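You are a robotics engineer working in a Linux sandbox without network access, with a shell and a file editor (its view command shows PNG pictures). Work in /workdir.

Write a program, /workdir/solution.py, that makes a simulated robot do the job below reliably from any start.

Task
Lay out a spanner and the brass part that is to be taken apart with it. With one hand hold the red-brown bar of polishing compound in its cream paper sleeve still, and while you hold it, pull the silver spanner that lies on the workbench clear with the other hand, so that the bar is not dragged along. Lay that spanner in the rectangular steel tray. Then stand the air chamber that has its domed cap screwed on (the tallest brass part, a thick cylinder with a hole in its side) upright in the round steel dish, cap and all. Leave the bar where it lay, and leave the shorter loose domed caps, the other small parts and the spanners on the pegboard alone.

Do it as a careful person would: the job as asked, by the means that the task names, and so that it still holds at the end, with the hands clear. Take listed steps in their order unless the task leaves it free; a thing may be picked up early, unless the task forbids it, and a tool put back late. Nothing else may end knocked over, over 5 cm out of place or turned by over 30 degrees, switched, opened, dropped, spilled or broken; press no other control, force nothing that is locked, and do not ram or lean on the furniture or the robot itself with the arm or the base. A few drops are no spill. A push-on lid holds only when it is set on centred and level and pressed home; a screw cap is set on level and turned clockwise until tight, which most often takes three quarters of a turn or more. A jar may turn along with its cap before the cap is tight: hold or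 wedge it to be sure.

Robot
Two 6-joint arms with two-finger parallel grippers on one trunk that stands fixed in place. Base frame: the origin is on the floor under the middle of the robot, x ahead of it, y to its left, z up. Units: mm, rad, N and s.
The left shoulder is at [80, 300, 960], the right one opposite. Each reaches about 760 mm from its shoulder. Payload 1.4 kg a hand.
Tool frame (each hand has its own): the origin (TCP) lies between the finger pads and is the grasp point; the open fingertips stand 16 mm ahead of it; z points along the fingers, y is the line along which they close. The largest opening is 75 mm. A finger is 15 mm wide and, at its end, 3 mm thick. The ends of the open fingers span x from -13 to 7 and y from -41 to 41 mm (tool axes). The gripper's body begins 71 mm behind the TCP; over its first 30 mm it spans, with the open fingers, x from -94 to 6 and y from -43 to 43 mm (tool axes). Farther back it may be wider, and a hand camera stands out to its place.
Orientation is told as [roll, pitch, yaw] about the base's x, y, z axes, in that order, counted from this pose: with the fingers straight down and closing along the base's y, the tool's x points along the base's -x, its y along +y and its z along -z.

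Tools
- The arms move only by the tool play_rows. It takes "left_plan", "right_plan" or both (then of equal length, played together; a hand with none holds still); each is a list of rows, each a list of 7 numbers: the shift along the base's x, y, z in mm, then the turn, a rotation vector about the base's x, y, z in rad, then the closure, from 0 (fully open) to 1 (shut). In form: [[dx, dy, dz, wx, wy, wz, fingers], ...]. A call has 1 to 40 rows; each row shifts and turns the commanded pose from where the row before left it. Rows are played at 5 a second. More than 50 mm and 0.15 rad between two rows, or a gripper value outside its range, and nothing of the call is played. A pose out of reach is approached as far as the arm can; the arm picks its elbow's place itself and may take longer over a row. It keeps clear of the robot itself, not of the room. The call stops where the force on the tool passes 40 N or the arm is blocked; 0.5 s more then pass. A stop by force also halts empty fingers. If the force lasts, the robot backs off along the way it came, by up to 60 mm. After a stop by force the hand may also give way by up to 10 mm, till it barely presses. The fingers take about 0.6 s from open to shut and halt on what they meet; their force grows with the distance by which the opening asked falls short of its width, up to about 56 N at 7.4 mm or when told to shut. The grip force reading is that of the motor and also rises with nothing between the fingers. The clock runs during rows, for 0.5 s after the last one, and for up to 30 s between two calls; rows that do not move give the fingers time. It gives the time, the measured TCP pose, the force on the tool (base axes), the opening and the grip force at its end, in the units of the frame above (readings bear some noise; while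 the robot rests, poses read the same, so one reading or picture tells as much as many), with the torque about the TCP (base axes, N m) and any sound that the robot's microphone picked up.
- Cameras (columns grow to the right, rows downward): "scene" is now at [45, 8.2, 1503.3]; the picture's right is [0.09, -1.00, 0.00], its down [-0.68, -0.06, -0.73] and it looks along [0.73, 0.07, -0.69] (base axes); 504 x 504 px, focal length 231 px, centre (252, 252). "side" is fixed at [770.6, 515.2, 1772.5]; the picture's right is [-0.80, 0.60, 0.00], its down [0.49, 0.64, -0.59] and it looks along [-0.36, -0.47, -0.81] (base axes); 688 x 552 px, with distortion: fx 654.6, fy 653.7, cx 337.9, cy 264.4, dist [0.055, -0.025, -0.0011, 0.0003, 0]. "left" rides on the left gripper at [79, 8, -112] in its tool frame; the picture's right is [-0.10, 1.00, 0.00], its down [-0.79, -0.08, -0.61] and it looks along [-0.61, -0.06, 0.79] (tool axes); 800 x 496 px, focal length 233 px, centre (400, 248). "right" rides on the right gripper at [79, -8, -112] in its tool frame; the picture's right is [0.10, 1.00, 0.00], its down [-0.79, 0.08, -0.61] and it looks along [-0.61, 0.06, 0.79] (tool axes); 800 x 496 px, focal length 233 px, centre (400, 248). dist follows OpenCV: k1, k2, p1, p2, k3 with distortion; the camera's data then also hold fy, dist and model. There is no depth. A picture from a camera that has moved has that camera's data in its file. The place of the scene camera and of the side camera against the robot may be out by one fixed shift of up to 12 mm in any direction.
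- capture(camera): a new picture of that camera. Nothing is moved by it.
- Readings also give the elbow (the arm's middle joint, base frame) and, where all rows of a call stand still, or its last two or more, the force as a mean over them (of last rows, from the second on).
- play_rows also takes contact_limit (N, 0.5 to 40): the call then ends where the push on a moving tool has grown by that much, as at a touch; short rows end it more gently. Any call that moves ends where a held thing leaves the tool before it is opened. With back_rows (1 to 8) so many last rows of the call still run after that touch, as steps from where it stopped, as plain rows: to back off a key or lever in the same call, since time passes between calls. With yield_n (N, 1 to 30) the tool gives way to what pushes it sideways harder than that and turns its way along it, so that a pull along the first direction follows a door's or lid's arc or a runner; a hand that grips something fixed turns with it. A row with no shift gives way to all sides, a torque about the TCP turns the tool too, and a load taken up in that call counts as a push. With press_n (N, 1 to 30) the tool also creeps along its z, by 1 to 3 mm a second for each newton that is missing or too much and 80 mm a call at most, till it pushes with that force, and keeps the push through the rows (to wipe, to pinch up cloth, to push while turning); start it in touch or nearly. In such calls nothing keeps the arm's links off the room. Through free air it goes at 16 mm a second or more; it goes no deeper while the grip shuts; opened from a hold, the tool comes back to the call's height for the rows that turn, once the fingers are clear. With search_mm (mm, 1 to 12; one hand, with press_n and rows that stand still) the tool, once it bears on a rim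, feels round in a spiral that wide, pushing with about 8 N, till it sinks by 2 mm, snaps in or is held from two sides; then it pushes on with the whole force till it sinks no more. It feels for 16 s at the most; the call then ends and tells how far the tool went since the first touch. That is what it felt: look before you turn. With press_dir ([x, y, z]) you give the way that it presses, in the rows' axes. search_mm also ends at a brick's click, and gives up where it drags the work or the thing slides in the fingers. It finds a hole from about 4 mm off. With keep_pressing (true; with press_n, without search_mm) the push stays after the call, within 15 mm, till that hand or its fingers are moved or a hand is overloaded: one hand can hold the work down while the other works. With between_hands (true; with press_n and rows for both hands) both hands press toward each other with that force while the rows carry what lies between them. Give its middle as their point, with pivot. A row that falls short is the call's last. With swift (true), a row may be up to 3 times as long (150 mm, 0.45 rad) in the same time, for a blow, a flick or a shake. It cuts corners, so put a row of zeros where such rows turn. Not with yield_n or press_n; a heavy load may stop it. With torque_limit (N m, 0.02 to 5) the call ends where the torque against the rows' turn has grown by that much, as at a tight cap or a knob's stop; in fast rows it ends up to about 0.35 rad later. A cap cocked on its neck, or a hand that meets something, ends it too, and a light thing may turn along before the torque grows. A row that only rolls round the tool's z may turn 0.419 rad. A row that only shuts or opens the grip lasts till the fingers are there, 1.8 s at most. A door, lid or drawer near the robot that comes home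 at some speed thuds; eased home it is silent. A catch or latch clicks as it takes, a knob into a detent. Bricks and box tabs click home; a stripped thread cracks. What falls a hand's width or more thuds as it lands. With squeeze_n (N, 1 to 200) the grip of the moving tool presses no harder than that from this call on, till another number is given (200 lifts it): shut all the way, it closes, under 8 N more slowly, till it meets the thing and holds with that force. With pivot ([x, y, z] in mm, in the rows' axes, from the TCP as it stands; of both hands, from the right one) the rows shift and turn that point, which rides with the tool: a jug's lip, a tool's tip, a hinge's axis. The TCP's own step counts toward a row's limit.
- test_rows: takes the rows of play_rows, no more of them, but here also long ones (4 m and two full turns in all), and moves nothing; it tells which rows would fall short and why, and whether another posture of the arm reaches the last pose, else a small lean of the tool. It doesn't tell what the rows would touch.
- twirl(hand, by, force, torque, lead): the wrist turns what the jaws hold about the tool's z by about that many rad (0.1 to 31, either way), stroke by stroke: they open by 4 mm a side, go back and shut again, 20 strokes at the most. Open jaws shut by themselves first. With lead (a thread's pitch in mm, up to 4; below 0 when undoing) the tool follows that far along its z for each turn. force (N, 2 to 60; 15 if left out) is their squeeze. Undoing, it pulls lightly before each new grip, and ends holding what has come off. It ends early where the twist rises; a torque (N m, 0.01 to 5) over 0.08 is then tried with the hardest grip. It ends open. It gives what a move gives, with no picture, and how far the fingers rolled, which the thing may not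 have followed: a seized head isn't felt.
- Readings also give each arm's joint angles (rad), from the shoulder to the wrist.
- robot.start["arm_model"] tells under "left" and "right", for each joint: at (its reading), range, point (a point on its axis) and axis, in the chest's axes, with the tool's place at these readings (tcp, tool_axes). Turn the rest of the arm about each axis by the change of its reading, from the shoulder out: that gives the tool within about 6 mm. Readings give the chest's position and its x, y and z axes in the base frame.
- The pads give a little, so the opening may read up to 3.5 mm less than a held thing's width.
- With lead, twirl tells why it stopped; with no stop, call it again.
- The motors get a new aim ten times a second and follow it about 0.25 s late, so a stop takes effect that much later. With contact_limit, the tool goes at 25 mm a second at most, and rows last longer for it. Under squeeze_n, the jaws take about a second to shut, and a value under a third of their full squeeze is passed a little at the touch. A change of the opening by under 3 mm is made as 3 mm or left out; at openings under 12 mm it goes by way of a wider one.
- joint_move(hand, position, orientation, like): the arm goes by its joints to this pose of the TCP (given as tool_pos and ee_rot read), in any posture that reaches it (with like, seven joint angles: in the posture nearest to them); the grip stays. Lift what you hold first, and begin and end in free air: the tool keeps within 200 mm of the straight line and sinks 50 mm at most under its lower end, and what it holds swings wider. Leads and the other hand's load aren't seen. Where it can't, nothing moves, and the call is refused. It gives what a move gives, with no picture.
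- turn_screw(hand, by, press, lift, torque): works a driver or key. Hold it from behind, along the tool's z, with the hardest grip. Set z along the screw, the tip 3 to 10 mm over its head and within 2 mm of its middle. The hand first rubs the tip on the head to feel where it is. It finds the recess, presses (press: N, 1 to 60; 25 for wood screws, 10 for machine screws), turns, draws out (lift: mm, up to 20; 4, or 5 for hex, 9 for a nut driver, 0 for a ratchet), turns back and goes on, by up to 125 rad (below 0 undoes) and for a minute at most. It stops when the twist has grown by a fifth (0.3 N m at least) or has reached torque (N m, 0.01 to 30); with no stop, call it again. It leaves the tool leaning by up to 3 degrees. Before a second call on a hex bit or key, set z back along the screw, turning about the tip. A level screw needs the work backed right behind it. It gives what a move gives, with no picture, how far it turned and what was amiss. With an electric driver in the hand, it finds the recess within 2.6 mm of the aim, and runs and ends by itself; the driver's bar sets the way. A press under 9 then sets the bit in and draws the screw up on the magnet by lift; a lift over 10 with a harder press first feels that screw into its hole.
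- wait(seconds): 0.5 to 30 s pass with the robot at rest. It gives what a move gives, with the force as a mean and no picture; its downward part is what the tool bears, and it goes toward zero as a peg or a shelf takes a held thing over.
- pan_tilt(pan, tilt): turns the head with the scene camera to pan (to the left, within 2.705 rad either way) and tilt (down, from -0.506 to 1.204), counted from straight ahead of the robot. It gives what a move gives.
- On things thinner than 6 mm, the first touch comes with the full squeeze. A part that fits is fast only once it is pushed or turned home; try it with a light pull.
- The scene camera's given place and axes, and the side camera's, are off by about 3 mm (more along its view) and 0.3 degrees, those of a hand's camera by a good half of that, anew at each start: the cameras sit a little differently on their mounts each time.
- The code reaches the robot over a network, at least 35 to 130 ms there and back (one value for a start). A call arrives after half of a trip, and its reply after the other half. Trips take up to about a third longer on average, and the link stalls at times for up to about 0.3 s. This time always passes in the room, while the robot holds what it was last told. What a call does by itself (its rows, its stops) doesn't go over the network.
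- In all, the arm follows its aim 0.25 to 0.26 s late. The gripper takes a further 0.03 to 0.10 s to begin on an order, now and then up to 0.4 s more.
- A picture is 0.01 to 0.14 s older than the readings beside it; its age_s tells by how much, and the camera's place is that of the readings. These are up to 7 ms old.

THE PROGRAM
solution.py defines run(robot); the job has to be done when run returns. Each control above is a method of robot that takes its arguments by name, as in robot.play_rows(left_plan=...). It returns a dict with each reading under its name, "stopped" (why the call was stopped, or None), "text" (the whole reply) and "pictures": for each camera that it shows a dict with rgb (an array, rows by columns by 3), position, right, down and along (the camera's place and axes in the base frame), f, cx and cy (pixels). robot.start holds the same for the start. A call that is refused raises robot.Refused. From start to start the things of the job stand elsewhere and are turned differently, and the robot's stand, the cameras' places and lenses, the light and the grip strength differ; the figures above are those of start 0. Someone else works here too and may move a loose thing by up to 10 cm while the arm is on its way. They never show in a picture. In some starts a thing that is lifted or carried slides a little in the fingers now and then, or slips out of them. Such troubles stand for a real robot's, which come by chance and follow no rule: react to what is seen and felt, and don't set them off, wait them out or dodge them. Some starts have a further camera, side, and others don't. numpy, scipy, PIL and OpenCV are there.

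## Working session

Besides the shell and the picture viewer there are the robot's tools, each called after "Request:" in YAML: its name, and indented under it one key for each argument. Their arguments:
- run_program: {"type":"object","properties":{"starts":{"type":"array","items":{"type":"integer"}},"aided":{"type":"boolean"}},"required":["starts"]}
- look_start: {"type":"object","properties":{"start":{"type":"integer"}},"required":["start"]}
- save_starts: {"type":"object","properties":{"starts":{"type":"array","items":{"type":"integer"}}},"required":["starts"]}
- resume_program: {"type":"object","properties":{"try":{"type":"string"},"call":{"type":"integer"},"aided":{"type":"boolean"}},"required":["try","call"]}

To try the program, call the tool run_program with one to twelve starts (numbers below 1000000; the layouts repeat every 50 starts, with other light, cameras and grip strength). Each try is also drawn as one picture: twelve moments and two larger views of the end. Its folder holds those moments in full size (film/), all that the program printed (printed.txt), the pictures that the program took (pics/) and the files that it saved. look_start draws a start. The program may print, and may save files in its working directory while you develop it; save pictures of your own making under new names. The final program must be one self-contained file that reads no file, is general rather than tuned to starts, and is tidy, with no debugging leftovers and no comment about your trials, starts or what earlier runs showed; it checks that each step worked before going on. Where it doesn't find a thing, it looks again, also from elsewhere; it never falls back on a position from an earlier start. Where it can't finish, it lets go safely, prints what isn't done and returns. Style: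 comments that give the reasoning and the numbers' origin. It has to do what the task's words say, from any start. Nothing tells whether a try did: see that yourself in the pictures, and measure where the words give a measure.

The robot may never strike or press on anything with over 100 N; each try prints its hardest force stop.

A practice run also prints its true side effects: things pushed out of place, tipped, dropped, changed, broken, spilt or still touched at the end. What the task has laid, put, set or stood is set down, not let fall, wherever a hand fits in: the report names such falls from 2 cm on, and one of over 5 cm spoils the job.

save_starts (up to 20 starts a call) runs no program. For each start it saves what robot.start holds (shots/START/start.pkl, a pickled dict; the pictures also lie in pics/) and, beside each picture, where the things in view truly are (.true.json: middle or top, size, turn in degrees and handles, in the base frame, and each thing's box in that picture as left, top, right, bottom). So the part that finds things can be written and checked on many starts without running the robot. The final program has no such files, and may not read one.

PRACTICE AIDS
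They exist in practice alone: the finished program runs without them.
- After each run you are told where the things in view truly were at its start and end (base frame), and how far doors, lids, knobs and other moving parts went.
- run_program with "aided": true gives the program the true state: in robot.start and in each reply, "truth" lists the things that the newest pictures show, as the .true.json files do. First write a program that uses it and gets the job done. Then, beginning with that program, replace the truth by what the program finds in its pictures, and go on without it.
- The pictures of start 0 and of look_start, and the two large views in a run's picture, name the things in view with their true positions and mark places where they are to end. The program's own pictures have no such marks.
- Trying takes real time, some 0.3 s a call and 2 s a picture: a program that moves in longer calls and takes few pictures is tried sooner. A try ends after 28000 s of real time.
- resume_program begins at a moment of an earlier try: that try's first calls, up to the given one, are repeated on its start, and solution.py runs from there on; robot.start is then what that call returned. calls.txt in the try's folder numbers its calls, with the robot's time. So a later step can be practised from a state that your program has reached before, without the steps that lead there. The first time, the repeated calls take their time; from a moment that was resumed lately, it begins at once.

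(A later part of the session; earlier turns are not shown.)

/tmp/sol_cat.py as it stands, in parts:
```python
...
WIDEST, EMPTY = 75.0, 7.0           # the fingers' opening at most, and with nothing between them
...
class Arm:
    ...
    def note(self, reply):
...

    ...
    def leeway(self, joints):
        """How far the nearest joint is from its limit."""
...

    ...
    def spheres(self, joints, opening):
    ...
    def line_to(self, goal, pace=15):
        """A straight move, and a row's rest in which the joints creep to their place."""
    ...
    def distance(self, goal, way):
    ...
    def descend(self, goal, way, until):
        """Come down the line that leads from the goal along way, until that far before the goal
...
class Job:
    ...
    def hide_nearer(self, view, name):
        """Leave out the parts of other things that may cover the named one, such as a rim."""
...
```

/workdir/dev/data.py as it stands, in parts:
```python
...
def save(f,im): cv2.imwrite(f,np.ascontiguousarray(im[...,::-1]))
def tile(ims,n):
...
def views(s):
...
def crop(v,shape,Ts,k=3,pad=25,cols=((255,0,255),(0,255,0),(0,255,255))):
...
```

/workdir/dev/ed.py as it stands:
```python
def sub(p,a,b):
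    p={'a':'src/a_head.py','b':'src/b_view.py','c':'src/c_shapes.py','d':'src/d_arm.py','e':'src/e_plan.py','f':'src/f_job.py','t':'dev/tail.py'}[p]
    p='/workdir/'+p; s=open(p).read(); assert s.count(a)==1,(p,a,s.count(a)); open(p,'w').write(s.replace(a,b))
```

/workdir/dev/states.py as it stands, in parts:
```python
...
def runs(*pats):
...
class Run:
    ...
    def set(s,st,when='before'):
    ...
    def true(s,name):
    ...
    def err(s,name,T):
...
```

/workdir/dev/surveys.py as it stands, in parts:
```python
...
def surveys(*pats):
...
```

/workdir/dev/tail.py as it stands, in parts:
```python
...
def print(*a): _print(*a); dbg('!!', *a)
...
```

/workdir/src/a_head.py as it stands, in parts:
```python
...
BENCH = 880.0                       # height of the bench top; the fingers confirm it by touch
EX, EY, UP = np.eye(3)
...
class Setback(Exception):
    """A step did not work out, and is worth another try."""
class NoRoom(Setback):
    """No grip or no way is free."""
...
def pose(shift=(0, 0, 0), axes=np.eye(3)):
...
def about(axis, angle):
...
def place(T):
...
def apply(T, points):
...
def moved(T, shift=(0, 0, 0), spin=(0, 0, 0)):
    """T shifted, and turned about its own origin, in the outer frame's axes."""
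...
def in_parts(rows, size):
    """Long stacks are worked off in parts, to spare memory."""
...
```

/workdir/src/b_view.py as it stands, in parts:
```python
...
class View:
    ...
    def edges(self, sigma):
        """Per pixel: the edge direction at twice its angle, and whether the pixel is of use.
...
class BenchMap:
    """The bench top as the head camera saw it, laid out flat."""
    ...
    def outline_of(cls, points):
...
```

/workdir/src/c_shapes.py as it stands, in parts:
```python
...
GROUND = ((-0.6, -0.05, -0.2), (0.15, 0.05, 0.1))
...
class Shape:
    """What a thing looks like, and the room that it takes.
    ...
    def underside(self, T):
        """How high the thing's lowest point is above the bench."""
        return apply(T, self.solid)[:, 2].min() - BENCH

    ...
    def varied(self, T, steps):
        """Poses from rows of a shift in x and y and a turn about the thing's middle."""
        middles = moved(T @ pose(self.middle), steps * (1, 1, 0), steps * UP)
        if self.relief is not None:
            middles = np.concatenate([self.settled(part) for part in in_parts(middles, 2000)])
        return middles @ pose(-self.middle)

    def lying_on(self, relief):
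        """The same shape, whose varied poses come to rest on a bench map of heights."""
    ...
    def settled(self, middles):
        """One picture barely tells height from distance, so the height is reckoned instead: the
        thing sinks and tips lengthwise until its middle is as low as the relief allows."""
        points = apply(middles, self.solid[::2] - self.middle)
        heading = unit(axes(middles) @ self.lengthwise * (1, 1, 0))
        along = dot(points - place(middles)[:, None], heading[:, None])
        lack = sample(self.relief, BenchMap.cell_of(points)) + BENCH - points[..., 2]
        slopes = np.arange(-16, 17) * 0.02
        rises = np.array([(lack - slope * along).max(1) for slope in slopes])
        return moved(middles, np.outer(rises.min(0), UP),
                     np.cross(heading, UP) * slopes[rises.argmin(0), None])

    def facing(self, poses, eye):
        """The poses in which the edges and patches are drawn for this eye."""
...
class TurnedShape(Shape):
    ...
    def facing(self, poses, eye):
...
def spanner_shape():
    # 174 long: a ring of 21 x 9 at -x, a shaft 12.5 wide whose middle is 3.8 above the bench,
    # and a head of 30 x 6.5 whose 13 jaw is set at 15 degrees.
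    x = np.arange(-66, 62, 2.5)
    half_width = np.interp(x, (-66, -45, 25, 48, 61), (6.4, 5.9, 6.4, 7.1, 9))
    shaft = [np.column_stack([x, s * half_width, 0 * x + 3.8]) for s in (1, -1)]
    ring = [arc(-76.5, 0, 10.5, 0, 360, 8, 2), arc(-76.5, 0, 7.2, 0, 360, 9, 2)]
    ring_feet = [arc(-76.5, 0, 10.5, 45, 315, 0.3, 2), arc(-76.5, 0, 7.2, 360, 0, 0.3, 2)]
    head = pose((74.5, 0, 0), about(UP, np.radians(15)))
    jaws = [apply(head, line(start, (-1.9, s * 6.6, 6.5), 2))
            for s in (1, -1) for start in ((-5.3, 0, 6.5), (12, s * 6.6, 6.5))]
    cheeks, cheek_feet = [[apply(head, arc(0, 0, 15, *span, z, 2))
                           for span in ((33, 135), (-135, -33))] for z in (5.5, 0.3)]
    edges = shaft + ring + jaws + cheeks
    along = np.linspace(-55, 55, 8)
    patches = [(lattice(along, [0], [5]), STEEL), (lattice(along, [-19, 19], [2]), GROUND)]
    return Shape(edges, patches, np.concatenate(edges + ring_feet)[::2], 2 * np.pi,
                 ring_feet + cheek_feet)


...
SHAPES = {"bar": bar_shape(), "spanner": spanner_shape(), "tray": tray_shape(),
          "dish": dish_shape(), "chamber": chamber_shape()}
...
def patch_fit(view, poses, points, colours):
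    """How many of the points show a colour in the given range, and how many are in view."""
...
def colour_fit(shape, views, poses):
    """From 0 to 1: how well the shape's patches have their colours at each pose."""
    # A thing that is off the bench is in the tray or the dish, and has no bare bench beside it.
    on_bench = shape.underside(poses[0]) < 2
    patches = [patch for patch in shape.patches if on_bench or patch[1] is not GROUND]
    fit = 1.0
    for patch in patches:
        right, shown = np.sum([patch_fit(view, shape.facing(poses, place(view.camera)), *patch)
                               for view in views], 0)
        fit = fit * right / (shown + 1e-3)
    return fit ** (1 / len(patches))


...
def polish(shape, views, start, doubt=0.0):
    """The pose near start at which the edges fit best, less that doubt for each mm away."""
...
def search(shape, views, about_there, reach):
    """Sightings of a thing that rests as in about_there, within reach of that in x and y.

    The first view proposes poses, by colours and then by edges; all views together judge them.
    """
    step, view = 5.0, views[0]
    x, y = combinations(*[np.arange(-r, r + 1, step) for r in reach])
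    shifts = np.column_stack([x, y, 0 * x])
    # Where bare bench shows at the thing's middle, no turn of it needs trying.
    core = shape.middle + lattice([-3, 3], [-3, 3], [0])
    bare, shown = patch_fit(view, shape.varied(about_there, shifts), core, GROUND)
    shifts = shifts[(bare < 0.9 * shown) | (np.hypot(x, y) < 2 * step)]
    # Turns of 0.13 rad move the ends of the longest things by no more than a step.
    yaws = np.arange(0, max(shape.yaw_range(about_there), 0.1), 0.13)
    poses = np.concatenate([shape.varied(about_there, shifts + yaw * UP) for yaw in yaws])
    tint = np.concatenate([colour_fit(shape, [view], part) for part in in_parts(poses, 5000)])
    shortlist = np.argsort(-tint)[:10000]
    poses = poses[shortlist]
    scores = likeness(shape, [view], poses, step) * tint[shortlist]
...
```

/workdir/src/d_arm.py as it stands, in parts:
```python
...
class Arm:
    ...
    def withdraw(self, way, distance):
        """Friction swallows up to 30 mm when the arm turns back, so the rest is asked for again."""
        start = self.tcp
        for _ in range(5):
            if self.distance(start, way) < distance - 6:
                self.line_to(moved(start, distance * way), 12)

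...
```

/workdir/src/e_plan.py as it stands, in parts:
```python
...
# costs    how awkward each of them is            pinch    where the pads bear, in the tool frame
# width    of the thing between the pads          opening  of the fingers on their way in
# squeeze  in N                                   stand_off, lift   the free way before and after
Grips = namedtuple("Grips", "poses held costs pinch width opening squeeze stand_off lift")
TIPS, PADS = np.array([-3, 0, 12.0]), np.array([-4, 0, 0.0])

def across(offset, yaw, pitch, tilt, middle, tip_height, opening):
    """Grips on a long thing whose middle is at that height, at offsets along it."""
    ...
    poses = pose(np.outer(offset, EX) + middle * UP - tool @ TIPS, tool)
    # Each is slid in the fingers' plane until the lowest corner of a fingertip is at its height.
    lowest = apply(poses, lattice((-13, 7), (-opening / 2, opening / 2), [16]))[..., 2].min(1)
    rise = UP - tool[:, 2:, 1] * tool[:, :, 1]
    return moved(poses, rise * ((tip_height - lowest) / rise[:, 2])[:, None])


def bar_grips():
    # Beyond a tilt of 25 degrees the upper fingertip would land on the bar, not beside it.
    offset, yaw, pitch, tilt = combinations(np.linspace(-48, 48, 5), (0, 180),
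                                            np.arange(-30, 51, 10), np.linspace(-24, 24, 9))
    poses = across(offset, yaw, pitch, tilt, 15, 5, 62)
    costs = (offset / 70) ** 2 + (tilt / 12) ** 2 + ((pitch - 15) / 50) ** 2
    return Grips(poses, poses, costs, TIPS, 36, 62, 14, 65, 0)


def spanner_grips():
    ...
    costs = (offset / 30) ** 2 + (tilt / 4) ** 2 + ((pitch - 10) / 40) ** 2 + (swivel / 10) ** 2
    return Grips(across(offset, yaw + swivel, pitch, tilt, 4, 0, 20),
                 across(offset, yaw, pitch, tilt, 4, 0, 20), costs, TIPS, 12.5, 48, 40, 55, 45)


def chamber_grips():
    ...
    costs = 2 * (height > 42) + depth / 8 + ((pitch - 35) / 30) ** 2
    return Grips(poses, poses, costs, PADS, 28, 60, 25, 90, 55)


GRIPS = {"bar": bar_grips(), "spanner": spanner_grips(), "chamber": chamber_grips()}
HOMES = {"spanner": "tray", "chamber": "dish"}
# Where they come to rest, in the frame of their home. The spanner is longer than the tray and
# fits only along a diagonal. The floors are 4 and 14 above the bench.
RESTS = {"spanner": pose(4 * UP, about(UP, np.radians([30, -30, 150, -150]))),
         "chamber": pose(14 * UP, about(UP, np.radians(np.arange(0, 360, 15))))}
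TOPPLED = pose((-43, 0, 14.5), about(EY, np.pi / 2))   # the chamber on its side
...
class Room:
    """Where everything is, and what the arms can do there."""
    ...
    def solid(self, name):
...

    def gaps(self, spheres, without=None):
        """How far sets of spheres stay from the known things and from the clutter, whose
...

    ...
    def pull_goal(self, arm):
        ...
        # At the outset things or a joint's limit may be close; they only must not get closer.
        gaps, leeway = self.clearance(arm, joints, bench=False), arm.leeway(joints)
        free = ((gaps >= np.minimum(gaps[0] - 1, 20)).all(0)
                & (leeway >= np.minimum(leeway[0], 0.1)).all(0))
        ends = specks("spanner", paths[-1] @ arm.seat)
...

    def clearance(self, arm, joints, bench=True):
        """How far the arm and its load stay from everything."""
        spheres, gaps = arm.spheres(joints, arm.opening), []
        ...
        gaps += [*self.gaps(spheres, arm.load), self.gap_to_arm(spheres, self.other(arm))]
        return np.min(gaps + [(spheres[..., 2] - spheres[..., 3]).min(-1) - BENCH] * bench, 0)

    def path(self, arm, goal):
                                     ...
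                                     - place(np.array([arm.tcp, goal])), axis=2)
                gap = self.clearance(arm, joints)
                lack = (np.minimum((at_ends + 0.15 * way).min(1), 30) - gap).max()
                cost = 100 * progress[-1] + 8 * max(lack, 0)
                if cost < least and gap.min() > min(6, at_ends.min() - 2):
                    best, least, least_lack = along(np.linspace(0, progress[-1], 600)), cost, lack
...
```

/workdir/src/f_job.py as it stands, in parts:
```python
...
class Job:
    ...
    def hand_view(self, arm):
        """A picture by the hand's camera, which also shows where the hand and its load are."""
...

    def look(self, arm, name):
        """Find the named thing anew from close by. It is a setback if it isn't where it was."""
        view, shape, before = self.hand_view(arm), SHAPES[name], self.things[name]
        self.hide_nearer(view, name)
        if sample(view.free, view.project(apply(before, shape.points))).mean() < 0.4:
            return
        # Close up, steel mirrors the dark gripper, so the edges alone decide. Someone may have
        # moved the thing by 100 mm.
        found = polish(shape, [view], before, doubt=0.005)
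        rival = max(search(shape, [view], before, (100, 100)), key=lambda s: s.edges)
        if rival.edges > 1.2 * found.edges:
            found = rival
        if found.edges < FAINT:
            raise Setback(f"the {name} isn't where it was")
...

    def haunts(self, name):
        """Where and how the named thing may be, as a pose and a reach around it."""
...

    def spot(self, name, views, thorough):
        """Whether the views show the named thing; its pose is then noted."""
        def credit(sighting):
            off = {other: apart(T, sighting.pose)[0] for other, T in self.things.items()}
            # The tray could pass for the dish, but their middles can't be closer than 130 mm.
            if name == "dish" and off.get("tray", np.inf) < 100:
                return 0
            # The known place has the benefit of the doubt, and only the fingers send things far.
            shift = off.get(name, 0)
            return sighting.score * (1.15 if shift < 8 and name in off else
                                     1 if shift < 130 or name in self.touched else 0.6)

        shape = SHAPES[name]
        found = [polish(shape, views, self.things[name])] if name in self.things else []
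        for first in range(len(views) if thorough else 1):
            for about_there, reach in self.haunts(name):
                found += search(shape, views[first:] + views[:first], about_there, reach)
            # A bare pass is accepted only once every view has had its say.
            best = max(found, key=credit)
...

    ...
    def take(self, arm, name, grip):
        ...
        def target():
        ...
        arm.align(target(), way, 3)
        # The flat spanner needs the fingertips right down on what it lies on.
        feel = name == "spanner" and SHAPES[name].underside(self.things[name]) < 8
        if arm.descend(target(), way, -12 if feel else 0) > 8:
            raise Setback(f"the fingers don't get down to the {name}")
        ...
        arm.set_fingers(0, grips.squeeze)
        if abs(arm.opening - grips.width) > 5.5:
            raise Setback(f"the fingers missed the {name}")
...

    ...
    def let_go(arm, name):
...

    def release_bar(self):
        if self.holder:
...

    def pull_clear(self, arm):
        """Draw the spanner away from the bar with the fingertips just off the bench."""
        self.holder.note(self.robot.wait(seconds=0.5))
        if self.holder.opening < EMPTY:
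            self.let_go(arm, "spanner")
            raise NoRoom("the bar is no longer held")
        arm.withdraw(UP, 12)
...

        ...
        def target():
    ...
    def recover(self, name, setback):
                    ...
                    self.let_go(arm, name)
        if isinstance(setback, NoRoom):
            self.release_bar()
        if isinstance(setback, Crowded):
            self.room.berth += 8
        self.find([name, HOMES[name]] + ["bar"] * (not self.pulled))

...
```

```bash
cd /workdir/dev; python - <<'E'
from ed import sub
sub('c','points = apply(middles, self.solid[::2] - self.middle)','points = apply(middles, self.solid - self.middle)')
sub('c','in_parts(middles, 2000)','in_parts(middles, 500)')
sub('c','''    return Shape(edges, patches, np.concatenate(edges + ring_feet)[::2], 2 * np.pi,
                 ring_feet + cheek_feet)''','''    feet = ring_feet + cheek_feet
    return Shape(edges, patches, np.concatenate(edges + feet)[::2], 2 * np.pi, feet)''')
sub('c','''        return apply(T, self.solid)[:, 2].min() - BENCH''','''        return (T[..., 2, :3] @ self.solid.T).min(-1) + T[..., 2, 3] - BENCH''')
sub('c','''    on_bench = shape.underside(poses[0]) < 2
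    patches = [patch for patch in shape.patches if on_bench or patch[1] is not GROUND]
    fit = 1.0
    for patch in patches:
        right, shown = np.sum([patch_fit(view, shape.facing(poses, place(view.camera)), *patch)
                               for view in views], 0)
        fit = fit * right / (shown + 1e-3)
    return fit ** (1 / len(patches))
''','''    on_bench = shape.underside(poses) < 2
    fit, count = 1.0, 0
    for patch in shape.patches:
        right, shown = np.sum([patch_fit(view, shape.facing(poses, place(view.camera)), *patch)
                               for view in views], 0)
        counts = on_bench | (patch[1] is not GROUND)
        fit, count = fit * (right / (shown + 1e-3)) ** counts, count + counts
    return fit ** (1 / count)
''')
sub('c','shortlist = np.argsort(-tint)[:10000]','shortlist = np.argsort(-tint)[:max(10000, np.sum(tint > 0.6))]')
sub('e','''# Where they come to rest, in the frame of their home. The spanner is longer than the tray and
# fits only along a diagonal. The floors are 4 and 14 above the bench.
RESTS = {"spanner": pose(4 * UP, about(UP, np.radians([30, -30, 150, -150]))),
         "chamber": pose(14 * UP, about(UP, np.radians(np.arange(0, 360, 15))))}''','''FLOORS = {"tray": 4.0, "dish": 14.0}    # above the bench
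# Where they come to rest, in the frame of their home. The spanner is longer than the tray and
# fits only along a diagonal.
RESTS = {"spanner": pose(FLOORS["tray"] * UP, about(UP, np.radians([30, -30, 150, -150]))),
         "chamber": pose(FLOORS["dish"] * UP, about(UP, np.radians(np.arange(0, 360, 15))))}''')
sub('e','''    def gaps(self, spheres, without=None):''','''    def relief(self, without):
        """A bench map of the heights on which a thing could lie. Rims are drawn 6 mm wide."""
        heights = np.zeros((BenchMap.ROWS, BenchMap.COLUMNS), np.float32)
        for name in self.things:
            if name != without:
                outline, top = BenchMap.outline_of(self.solid(name)), self.solid(name)[:, 2].max()
                cv2.polylines(heights, [outline], True, top - BENCH, 6)
                cv2.fillConvexPoly(heights, outline, FLOORS.get(name, top - BENCH))
        return heights

    def gaps(self, spheres, without=None):''')
sub('f','''    def look(self, arm, name):
        """Find the named thing anew from close by. It is a setback if it isn't where it was."""
        view, shape, before = self.hand_view(arm), SHAPES[name], self.things[name]
''','''    def may_be_anywhere(self, name):
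        """What the fingers have been at may have been dropped or upset."""
        return name in self.touched and name in HOMES

    def shape_of(self, name):
        shape = SHAPES[name]
        return shape.lying_on(self.room.relief(name)) if self.may_be_anywhere(name) else shape

    def look(self, arm, name):
        """Find the named thing anew from close by. It is a setback if it isn't where it was."""
        view, shape, before = self.hand_view(arm), self.shape_of(name), self.things[name]
''')
sub('f','''        # Close up, steel mirrors the dark gripper, so the edges alone decide. Someone may have
        # moved the thing by 100 mm.
        found = polish(shape, [view], before, doubt=0.005)
        rival = max(search(shape, [view], before, (100, 100)), key=lambda s: s.edges)
        if rival.edges > 1.2 * found.edges:
            found = rival
''','''
        def credit(sighting):
            # Close up, steel mirrors the dark gripper, so colours count for less than edges.
            return sighting.edges + sighting.score / 2

        # Someone may have moved the thing by 100 mm.
        found = polish(shape, [view], before, doubt=0.005)
        rival = max(search(shape, [view], before, (100, 100)), key=credit)
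        if credit(rival) > 1.2 * credit(found):
            found = rival
''')
s=open('/workdir/src/f_job.py').read(); a=s.index('    def haunts('); b=s.index('    def spot(')
open('/workdir/src/f_job.py','w').write(s[:a]+s[b:])
sub('f','''1 if shift < 130 or name in self.touched else 0.6)

        shape = SHAPES[name]
''','''1 if shift < 130 or self.may_be_anywhere(name) else 0.6)

        shape, middle = self.shape_of(name), pose((530, 0, BENCH))
        ways_up = [middle] + [middle @ TOPPLED] * (name == "chamber" and name in self.touched)
''')
sub('f','''            for about_there, reach in self.haunts(name):
                found += search(shape, views[first:] + views[:first], about_there, reach)
''','''            for way_up in ways_up:
                found += search(shape, views[first:] + views[:first], way_up, (220, 600))
''')
# bar grip by feel
sub('e','''# width    of the thing between the pads          opening  of the fingers on their way in''','''# widths   that the opening may read on it        opening  of the fingers on their way in''')
sub('e','"poses held costs pinch width opening','"poses held costs pinch widths opening')
sub('e','''def across(offset, yaw, pitch, tilt, middle, tip_height, opening):''','''def across(offset, yaw, pitch, tilt, middle, opening):''')
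sub('e','''    # Each is slid in the fingers' plane until the lowest corner of a fingertip is at its height.''','''    # Each is slid in the fingers' plane until the lowest corner of a fingertip is on the bench.''')
sub('e','''    return moved(poses, rise * ((tip_height - lowest) / rise[:, 2])[:, None])''','''    return moved(poses, -rise * (lowest / rise[:, 2])[:, None])''')
sub('e','''    # Beyond a tilt of 25 degrees the upper fingertip would land on the bar, not beside it.
''','''    # At a tilt of 24 degrees the upper fingertip still reaches 8 mm down the bar's side, and the
    # opening spans 43 instead of 36.
''')
sub('e','across(offset, yaw, pitch, tilt, 15, 5, 62)','across(offset, yaw, pitch, tilt, 13, 62)')
sub('e','TIPS, 36, 62, 14, 65, 0)','TIPS, (31, 47), 62, 14, 65, 0)')
sub('e','across(offset, yaw + swivel, pitch, tilt, 4, 0, 20)','across(offset, yaw + swivel, pitch, tilt, 4, 20)')
sub('e','across(offset, yaw, pitch, tilt, 4, 0, 20), costs, TIPS, 12.5,','across(offset, yaw, pitch, tilt, 4, 20), costs, TIPS, (8, 18),')
sub('e','PADS, 28, 60','PADS, (22, 34), 60')
sub('f','''        # The flat spanner needs the fingertips right down on what it lies on.
        feel = name == "spanner" and SHAPES[name].underside(self.things[name]) < 8
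        if arm.descend(target(), way, -12 if feel else 0) > 8:''','''        # The low things need the fingertips right down on what they lie on, which is felt for.
        if arm.descend(target(), way, 0 if name == "chamber" else -12) > 8:''')
sub('f','if abs(arm.opening - grips.width) > 5.5:','if not grips.widths[0] < arm.opening < grips.widths[1]:')
# holder
sub('f','''    def release_bar(self):''','''    def bar_is_held(self):
        if self.holder:
            self.holder.note(self.robot.wait(seconds=0.5))
        return self.holder and self.holder.opening > GRIPS["bar"].widths[0]

    def release_bar(self):''')
sub('f','''        self.holder.note(self.robot.wait(seconds=0.5))
        if self.holder.opening < EMPTY:
            self.let_go(arm, "spanner")
            raise NoRoom("the bar is no longer held")''','''        if not self.bar_is_held():
            self.let_go(arm, "spanner")
            raise Setback("the bar is no longer held")''')
sub('f','''        if isinstance(setback, NoRoom):
            self.release_bar()
        if isinstance(setback, Crowded):
            self.room.berth += 8
''','''        no_room, crowded = isinstance(setback, NoRoom), isinstance(setback, Crowded)
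        self.room.berth = max(self.room.berth + 8 * crowded - 4 * no_room, 15)
        if no_room or (crowded and self.pulled) or not self.bar_is_held():
            self.release_bar()
''')
sub('d','''        """Friction swallows up to 30 mm when the arm turns back, so the rest is asked for again."""
        start = self.tcp
        for _ in range(5):
            if self.distance(start, way) < distance - 6:
                self.line_to(moved(start, distance * way), 12)''','''        """Move that far, or as far as the other arm allows. Friction swallows up to 30 mm when
        the arm turns back, so the rest is asked for again."""
        start = self.tcp
        with suppress(Crowded):
            for _ in range(5):
                if self.distance(start, way) < distance - 6:
                    self.line_to(moved(start, distance * way), 12)''')
# per-kind clearance
sub('e','''        gaps, leeway = self.clearance(arm, joints, bench=False), arm.leeway(joints)
        free = ((gaps >= np.minimum(gaps[0] - 1, 20)).all(0)
''','''        gaps, leeway = self.clearance(arm, joints), arm.leeway(joints)
        free = ((gaps >= np.minimum(gaps[0] - 1, 20)).all((0, 2))
''')
sub('e','''    def clearance(self, arm, joints, bench=True):
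        """How far the arm and its load stay from everything."""''','''    def clearance(self, arm, joints):
        """How far the arm and its load stay from each kind of hindrance, along the last axis."""''')
sub('e','''        return np.min(gaps + [(spheres[..., 2] - spheres[..., 3]).min(-1) - BENCH] * bench, 0)''','''        return np.stack(gaps + [(spheres[..., 2] - spheres[..., 3]).min(-1) - BENCH], -1)''')
sub('e','''                gap = self.clearance(arm, joints)
                lack = (np.minimum((at_ends + 0.15 * way).min(1), 30) - gap).max()
''','''                gaps = self.clearance(arm, joints)
                lack = (np.minimum((at_ends + 0.15 * way[..., None]).min(1), 30) - gaps).max()
''')
sub('e','if cost < least and gap.min() > min(6, at_ends.min() - 2):','if cost < least and (gaps > np.minimum(at_ends.min(0) - 2, 6)).all():')
E
sed -n '/def pull_goal/,/def path/p' ../src/e_plan.py
```

```text
    def pull_goal(self, arm):
        """Where to draw the held spanner to, level over the bench: away from the bar, rather
        toward the tray, and as far as there is room for, 120 mm at most."""
        heading, length = combinations(np.arange(16) * np.pi / 8, (0, 30, 60, 90, 120))
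        pulls = about(UP, heading)[..., 0] * length[:, None]
        paths = moved(arm.tcp, np.linspace(0, 1, 13)[:, None, None] * pulls)
        joints = arm.joints(np.concatenate([paths, moved(paths[-1:], GRIPS["spanner"].lift * UP)]))
        # At the outset things or a joint's limit may be close; they only must not get closer.
        gaps, leeway = self.clearance(arm, joints), arm.leeway(joints)
        free = ((gaps >= np.minimum(gaps[0] - 1, 20)).all((0, 2))
                & (leeway >= np.minimum(leeway[0], 0.1)).all(0))
        ends = specks("spanner", paths[-1] @ arm.seat)
        free &= np.percentile(ends[..., 0], 15, axis=1) > self.front_edge
        from_bar = gap_to_points(ends, cKDTree(self.solid("bar")), np.inf)
        from_tray = np.linalg.norm(place(paths[-1]) - place(self.things["tray"]), axis=1)
        return paths[-1, np.argmax(np.where(free, from_bar + length / 2 - from_tray / 2, -np.inf))]

    def clearance(self, arm, joints):
        """How far the arm and its load stay from each kind of hindrance, along the last axis."""
        spheres, gaps = arm.spheres(joints, arm.opening), []
        if arm.load:
            load = specks(arm.load, arm.posture(joints)[0] @ arm.seat)
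            spheres = np.concatenate([spheres, load], -2)
            # A load that slips out must land on the bench, with 30 mm to bounce in.
            gaps.append(load[..., 0].mean(-1) - self.front_edge - 30)
        gaps += [*self.gaps(spheres, arm.load), self.gap_to_arm(spheres, self.other(arm))]
        return np.stack(gaps + [(spheres[..., 2] - spheres[..., 3]).min(-1) - BENCH], -1)

    def path(self, arm, goal):
```

```bash
cd /workdir/dev; export OMP_NUM_THREADS=1 OPENBLAS_NUM_THREADS=1; python - <<'E'
from ed import sub
sub('e','''        free &= np.percentile(ends[..., 0], 15, axis=1) > self.front_edge
''','')
E
python t_plan.py | cut -c1-90; cat > t_touch.py <<'E'
from surveys import *
import sol
n=sys.argv[1]
for tag,V,T in list(surveys('013','014','016'))[::2]:
    b=polish(SHAPES['bar'],V,T['bar']); off=place(b.pose)-place(T['bar']); s=tag.ljust(13)
    room=Room([]); room.things={m:polish(SHAPES[m],V,moved(T[m],off),.005).pose for m in T}
    S=SHAPES[n].lying_on(room.relief(n)); t=time.time()
    for up in [pose((530,0,BENCH))]+[pose((530,0,BENCH))@TOPPLED]*(n=='chamber'):
        F=search(S,V,up,(220,600)); F.sort(key=lambda f:-f.score); e=lambda f,m: place(f.pose)-place(room.things[m])
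        hit=[f for f in F if np.linalg.norm(e(f,n))<8]; far=[f for f in F if np.linalg.norm(e(f,n))>8]
        s+=' | hit %.2f'%(hit[0].score if hit else 0)
        if far: m=min(T,key=lambda m:np.linalg.norm(e(far[0],m))); s+=' far %.2f %s %.0f z%.0f'%(far[0].score,m,np.linalg.norm(e(far[0],m)),far[0].pose[2,3])
    print(s,'%.1fs'%(time.time()-t),flush=True)
E
python -c "
from surveys import *
list(surveys('016'))"; python t_touch.py chamber > /tmp/a.txt & python t_touch.py spanner; wait; cat /tmp/a.txt
```

```text
 0 l bar u 24 z26 yaw  -0 t-18 p 40 | sp u -0 z17 yaw-164 t  6 p 48 direct 8.1 0.6s | ch 0
 1 l bar u  0 z17 yaw 180 t  0 p 20 | sp u  0 z17 yaw  -0 t  0 p 24 direct 0.1 1.2s | ch 0
 2 l bar u-24 z29 yaw  -0 t 24 p 20 | sp u  0 z17 yaw  -0 t  0 p 24 direct 0.1 2.2s | ch 0
 3 l bar u  0 z26 yaw 180 t-18 p 10 | sp u-15 z17 yaw 180 t  0 p 16 direct 0.8 1.8s | ch 0
 4 l bar u  0 z17 yaw  -0 t  0 p 20 | sp u  0 z17 yaw 180 t  0 p 32 direct 0.3 1.3s | ch 0
 5 l bar u 24 z20 yaw  -0 t -6 p 40 | sp u  0 z17 yaw  -0 t  0 p 40 direct 2.7 1.5s | ch 0
 6 l bar u  0 z17 yaw 180 t  0 p 30 | sp u  0 z17 yaw 180 t  0 p 32 direct 0.3 0.3s | ch 0
 7 l bar u-48 z17 yaw  -0 t  0 p 30 | sp u  0 z17 yaw 180 t  0 p 24 direct 0.1 2.4s | ch 0
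 8 l bar u  0 z22 yaw 180 t 12 p 50 | sp u  0 z17 yaw 180 t  0 p 24 direct 0.2 3.5s | ch 0
 9 l bar u 48 z29 yaw 180 t 24 p-10 | sp u  0 z17 yaw 180 t  0 p 40 direct 1.2 1.4s | ch 0
10 l bar u  0 z21 yaw  -0 t -6 p 20 | sp u 30 z17 yaw 172 t -6 p 48 direct 8.9 0.6s | ch 0
11 l bar u 48 z20 yaw 180 t -6 p 40 | sp u  0 z17 yaw-172 t  0 p 40 direct 2.0 2.5s | ch 0
12 r bar u-48 z21 yaw  -0 t -6 p 30 | sp u-15 z17 yaw  -0 t  0 p 32 direct 7.0 1.0s | ch 0
13 l bar u  0 z17 yaw  -0 t  0 p 30 | sp u  0 z17 yaw  -0 t  0 p 40 direct 0.8 0.2s | ch 0
14 l bar u  0 z17 yaw  -0 t  0 p 20 | sp u  0 z17 yaw 180 t  0 p 16 direct 0.0 1.5s | ch 0
15 l bar u  0 z17 yaw  -0 t  0 p 10 | sp u  0 z17 yaw  -0 t  0 p 24 direct 0.1 2.3s | ch 0
16 l bar u 48 z28 yaw  -0 t-24 p 40 | sp u 15 z17 yaw 180 t  0 p 40 direct 2.0 1.4s | ch 0
17 r bar u  0 z17 yaw 180 t  0 p 40 | sp u  0 z17 yaw 180 t  0 p 24 direct 6.5 1.6s | ch 0
18 l bar u-24 z17 yaw 180 t  0 p 20 | sp u  0 z17 yaw 180 t  0 p 32 direct 0.3 1.7s | ch 0
19 l bar u 24 z17 yaw 180 t  0 p 20 | sp u  0 z17 yaw 180 t  0 p 32 direct 0.4 0.7s | ch 0
20 l bar u  0 z23 yaw 180 t 12 p 10 | sp u  0 z17 yaw  -0 t  0 p 24 direct 0.1 0.4s | ch 0
21 l bar u  0 z17 yaw 180 t  0 p 10 | sp u  0 z17 yaw 180 t  0 p 24 direct 0.1 0.8s | ch 0
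22 l bar u 24 z17 yaw  -0 t  0 p 30 | sp u 15 z17 yaw-172 t  0 p 40 direct 2.4 0.6s | ch 0
23 l bar u 48 z24 yaw  -0 t-12 p-10 | sp u-30 z17 yaw-164 t  0 p 40 direct 5.1 1.9s | ch 0
24 l bar u  0 z17 yaw 180 t  0 p 20 | sp u  0 z17 yaw 180 t  0 p 24 direct 0.2 0.9s | ch 0
25 l bar u  0 z17 yaw 180 t  0 p 10 | sp u  0 z17 yaw   8 t  0 p 40 direct 1.4 0.6s | ch 0
26 l bar u-24 z17 yaw  -0 t  0 p 20 | sp u  0 z18 yaw   8 t  0 p -8 direct 2.6 4.5s | ch 0
27 l bar u  0 z17 yaw  -0 t  0 p 20 | sp u  0 z17 yaw-172 t  0 p 40 direct 1.4 0.7s | ch 0
28 l bar u  0 z21 yaw 180 t  6 p 20 | sp u  0 z17 yaw  -0 t  0 p 24 direct 0.1 2.0s | ch 0
29 l bar u 24 z17 yaw  -0 t  0 p 30 | sp u  0 z17 yaw  -0 t  0 p 40 direct 0.8 0.5s | ch 0
013_start0    | hit 0.46 far 0.30 tray 53 z893 18.5s
013_start13   | hit 0.43 far 0.27 spanner 16 z880 12.5s
013_start23   | hit 0.52 far 0.22 spanner 17 z880 9.6s
014_start52   | hit 0.65 far 0.39 spanner 21 z880 9.5s
014_start55   | hit 0.54 far 0.32 spanner 11 z880 11.2s
014_start58   | hit 0.59 far 0.33 spanner 11 z880 13.3s
014_start61   | hit 0.59 far 0.20 tray 60 z898 14.7s
016_start15   | hit 0.60 far 0.37 spanner 19 z880 10.9s
016_start52   | hit 0.65 far 0.33 spanner 24 z880 14.1s
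016_start59   | hit 0.55 far 0.36 spanner 18 z880 7.7s
013_start0    | hit 0.31 far 0.06 spanner 161 z880 | hit 0.00 far 0.08 chamber 47 z895 12.3s
013_start13   | hit 0.28 far 0.03 chamber 47 z880 | hit 0.00 far 0.17 dish 276 z895 11.2s
013_start23   | hit 0.33 far 0.07 spanner 214 z880 | hit 0.00 far 0.10 chamber 46 z895 13.6s
014_start52   | hit 0.29 far 0.06 bar 195 z880 | hit 0.00 far 0.11 bar 123 z895 14.9s
014_start55   | hit 0.24 far 0.06 chamber 24 z896 | hit 0.00 far 0.12 bar 175 z895 14.9s
014_start58   | hit 0.30 far 0.07 chamber 57 z922 | hit 0.00 far 0.15 chamber 182 z895 14.5s
014_start61   | hit 0.35 far 0.06 bar 176 z880 | hit 0.00 far 0.14 chamber 176 z895 16.2s
016_start15   | hit 0.34 far 0.06 chamber 236 z880 | hit 0.00 far 0.14 chamber 203 z895 14.9s
016_start52   | hit 0.31 far 0.05 chamber 37 z880 | hit 0.00 far 0.11 bar 123 z895 9.1s
016_start59   | hit 0.38 far 0.05 chamber 23 z880 | hit 0.00 far 0.17 chamber 181 z895 10.1s
```

```bash
cd /workdir/dev; export OMP_NUM_THREADS=1 OPENBLAS_NUM_THREADS=1; ls ../runs/016*/states.pkl; cat > t_intray.py <<'E'
from states import *
for R in runs(*sys.argv[1:]):
    for i,st in enumerate(R.S):
        if st['name']!='spanner': continue
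        arm=R.set(st); job=R.job; t=R.true('spanner')
        if t['centre'][2]<885.5: continue
        job.touched.add('spanner'); s=''
        try: job.look(arm,'spanner')
        except Setback as e: s=str(e)
        print(R.tag,st['n'],'true z',t['centre'][2],'t',t['tilt'],'old',R.err('spanner',R.S[i+1]['before']['things']['spanner']),'new',R.err('spanner',job.things['spanner']),s,flush=True)
E
python t_intray.py 016 012 013 > /tmp/a.txt & python t_intray.py 014; wait; cat /tmp/a.txt
```

```text
../runs/016_start52/states.pkl
../runs/016_start59/states.pkl
014_start51 90 true z 888.0 t 1 old [ 1.04 -1.2  -3.66 -0.72  0.67] new [-0.71 -3.98 -0.3  -1.06 -1.  ] 
014_start54 109 true z 888.0 t 1 old [-2.87  1.55  1.55 -2.19  1.67] new [-12.2  -16.56  25.37  -1.36   9.31] the spanner has moved
014_start55 80 true z 888.0 t 1 old [ 3.13 -3.66 -4.54 -0.22  0.17] new [ 0.69 -2.79 -0.3   0.11 -1.  ] 
014_start57 59 true z 888.0 t 1 old [ 1.51 -1.08  0.53 -0.11 -0.67] new [ 2.56 -0.04 -0.3  -0.28 -1.  ] 
014_start61 79 true z 888.0 t 1 old [-1.   -1.96  2.79 -0.65  0.  ] new [70.07 15.4  20.07 52.33 15.04] the spanner has moved
016_start52 61 true z 888.0 t 1 old [ 1.22 -1.76 -0.69 -0.76  0.5 ] new [ 1.94 -0.37 -0.3  -0.26 -1.  ] 
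016_start59 91 true z 888.0 t 1 old [ 85.24 -83.84   8.3   15.87  12.53] new [ 3.9  -2.62 -0.3  -0.34 -1.  ] 
016_start59 99 true z 888.0 t 1 old [-7.95  4.26 20.61 -1.09  7.02] new [ 1.88 -2.38 -0.19 -0.26 -0.92] the spanner has moved
016_start59 103 true z 888.0 t 1 old [-7.06  1.98 17.12 -0.09  5.68] new [ 1.58 -2.08 -0.17 -0.42 -0.93] the spanner has moved
016_start59 114 true z 888.0 t 1 old [-6.35  2.98 18.34 -0.92  6.35] new [ 1.78 -2.3  -0.18 -0.09 -0.92] the spanner has moved
016_start59 119 true z 888.0 t 1 old [-5.97  1.75 12.94 -0.09  3.85] new [ 1.43 -1.78  0.51 -0.26 -0.52] the spanner has moved
016_start59 135 true z 888.0 t 1 old [-5.79  2.44 12.59 -1.26  3.68] new [ 1.98 -2.51 -0.14 -0.26 -0.88] the spanner has moved
016_start59 140 true z 888.0 t 1 old [-5.62  2.27 11.71 -0.76  4.01] new [ 1.78 -1.78 -0.12 -0.26 -0.88] 
016_start59 154 true z 888.0 t 1 old [-2.11  0.51  8.57 -1.26  2.68] new [ 1.6  -1.44 -0.22 -1.43 -0.91] 
016_start59 158 true z 888.0 t 1 old [ 1.04 -1.76  5.07 -0.59  3.01] new [ 1.25 -1.61  0.08 -0.59 -0.75] 
016_start59 186 true z 888.0 t 1 old [-1.63 -3.07  3.49  1.09  0.67] new [-1.45 -4.66 -0.3   1.09 -1.  ] 
012_start12 102 true z 888.0 t 1 old [ 1.72 -0.94 -0.35  0.   -1.  ] new [ 1.37 -1.12 -0.3   0.17 -1.  ] 
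013_start0 61 true z 888.0 t 1 old [ 0.62  2.58 -0.18  0.22 -1.  ] new [ 0.44  4.33 -0.3   0.06 -1.  ] 
013_start10 85 true z 888.0 t 1 old [ 3.96 -1.92 -1.05  0.23 -0.67] new [ 3.61 -1.57 -0.3   0.07 -1.  ] 
013_start13 86 true z 888.0 t 1 old [ 1.4  -0.62  0.54  0.28  0.17] new [ 2.47 -1.15 -0.3  -0.22 -1.  ] 
013_start17 100 true z 888.0 t 1 old [ 1.49  0.36 -2.08 -0.81  1.17] new [ 2.39  0.18 -0.3  -0.98 -1.  ] 
013_start23 88 true z 888.0 t 1 old [ 4.35 -5.02 -3.14 -0.48 -0.33] new [ 1.89 -1.87 -0.3  -0.48 -1.  ] 
```

```bash
cd /workdir/dev; export OMP_NUM_THREADS=1 OPENBLAS_NUM_THREADS=1; cat > t_intray2.py <<'E'
from states import *
ims=[]
for tag,n in (('014_start54',109),('014_start61',79)):
    R=next(runs(tag)); st=next(s for s in R.S if s['n']==n); arm=R.set(st); job=R.job; job.touched.add('spanner'); name='spanner'
    view=job.hand_view(arm); job.hide_nearer(view,name); S=job.shape_of(name); B=job.things[name]
    f=polish(S,[view],B,.005); f0=polish(SHAPES[name],[view],B,.005); rv=max(search(S,[view],B,(100,100)),key=lambda s:s.edges+s.score/2)
    print(tag,'tray err',R.err('tray',job.things['tray']),'B',R.err(name,B))
    for s in (f0,f,rv): print('   ',R.err(name,s.pose),'%.2f %.2f'%s[1:])
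    ims.append(crop(view,S,[f0.pose,f.pose,rv.pose],k=3,pad=70))
save('/tmp/o.png',tile(ims,2))
E
python t_intray2.py
```

```text
014_start54 tray err [-0.29 -1.2   0.   -0.53  0.  ] B [-0.94 -1.75  0.   -1.53 -1.  ]
    [-3.04 -1.74  0.   -0.36 -1.  ] 0.49 0.49
    [-12.2  -16.56  25.37  -1.36   9.31] 0.46 0.46
    [-12.05 -16.33  25.22  -1.19   9.31] 0.46 0.46
014_start61 tray err [-3.63 -2.64  0.    0.69  0.  ] B [-2.21  0.68  0.    0.69 -1.  ]
    [ 2.69 -1.08  0.   -0.65 -1.  ] 0.46 0.36
    [-4.57 -3.34 23.79 -0.98  8.17] 0.19 0.09
    [70.07 15.4  20.07 52.33 15.04] 0.42 0.25
```

View /tmp/o.png

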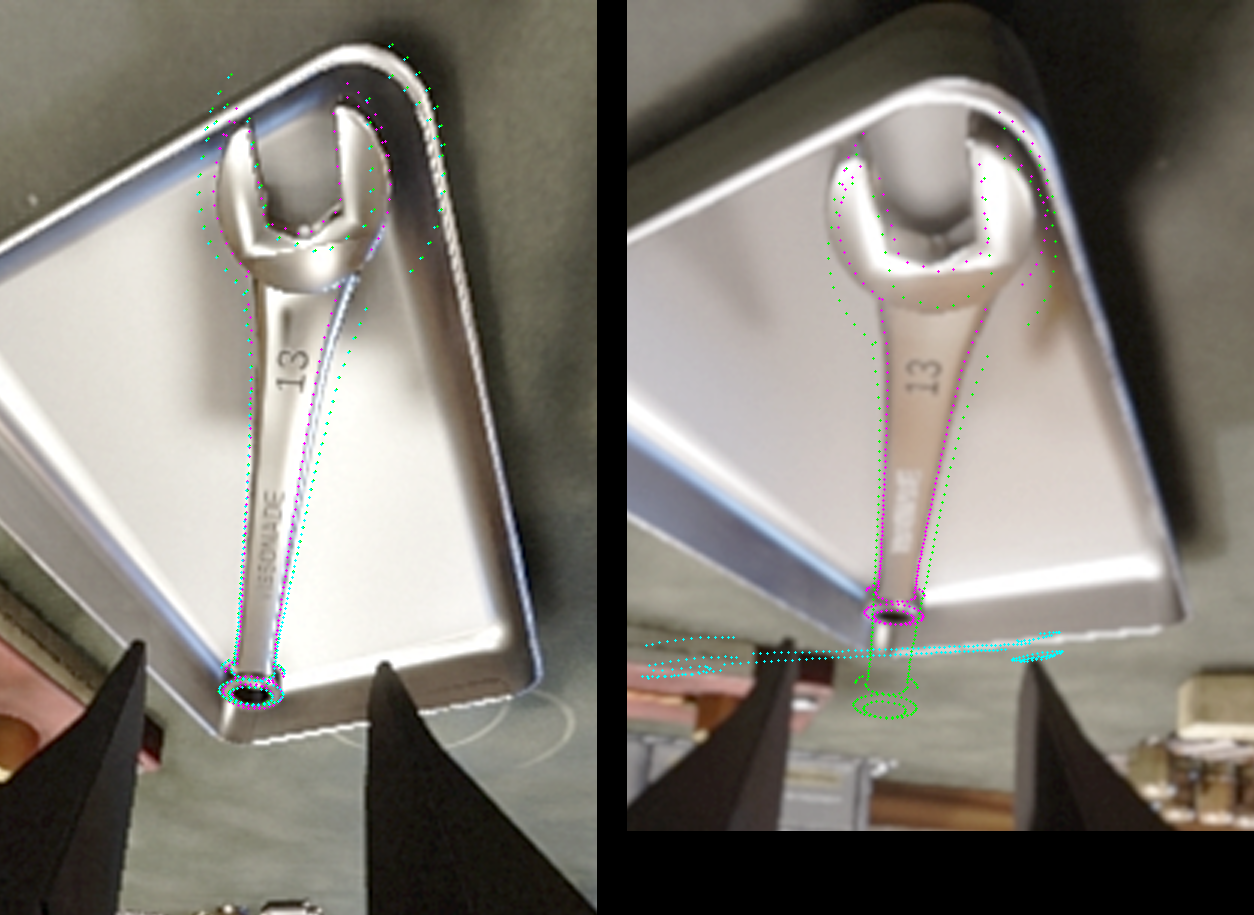

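```bash
cd /workdir; ls; ls dev runs | head -120; wc -l src/*.py; cat dev/build.sh
```

```text
__pycache__
dev
pics
runs
shots
solution.py
src
start0
dev:
__pycache__
a_.py
build.sh
cache
core.py
data.py
ed.py
fit_ch.py
fit_sp.py
kin.py
lg.sh
load.py
mem.py
mont.py
reg.py
replay.py
states.py
sum.sh
summ.py
surveys.py
t_58.py
t_all.py
t_berth.py
t_clut.py
t_det.py
t_fix.py
t_intray.py
t_intray2.py
t_look.py
t_look2.py
t_look3.py
t_plan.py
t_reg.py
t_seat.py
t_seat2.py
t_self.py
t_self2.py
t_touch.py
t_tray.py
t_tray2.py
tail.py
viz.py
vs.py

runs:
003_start0
004_start0
005_start1
005_start13
005_start17
005_start2
005_start21
005_start4
005_start5
005_start8
006_start1
007_start1
008_start10
008_start13
008_start20
008_start25
008_start3
008_start6
009_start10
010_start10
011_start0
011_start10
011_start12
011_start13
011_start17
011_start23
012_start12
013_start0
013_start10
013_start13
013_start17
013_start23
014_start51
014_start52
014_start54
014_start55
014_start57
014_start58
014_start59
014_start61
015_start58
016_start14
016_start15
016_start16
016_start52
016_start58
016_start59
  108 src/a_head.py
  229 src/b_view.py
  302 src/c_shapes.py
  210 src/d_arm.py
  303 src/e_plan.py
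  412 src/f_job.py
 1564 total
#!/bin/bash
# build.sh [final]
cd /workdir
cat src/*.py > solution.py
if [ "$1" != final ]; then
  echo "DEV_WRAP = [n for n in 'survey travel take hold_bar release_bar put pull_clear recover find leave'.split() if hasattr(Job, n)]" >> solution.py
  cat dev/tail.py >> solution.py
  [ -n "$1" ] && cat "$1" >> solution.py
fi
python -m py_compile solution.py && echo built $(wc -l < solution.py) lines
```

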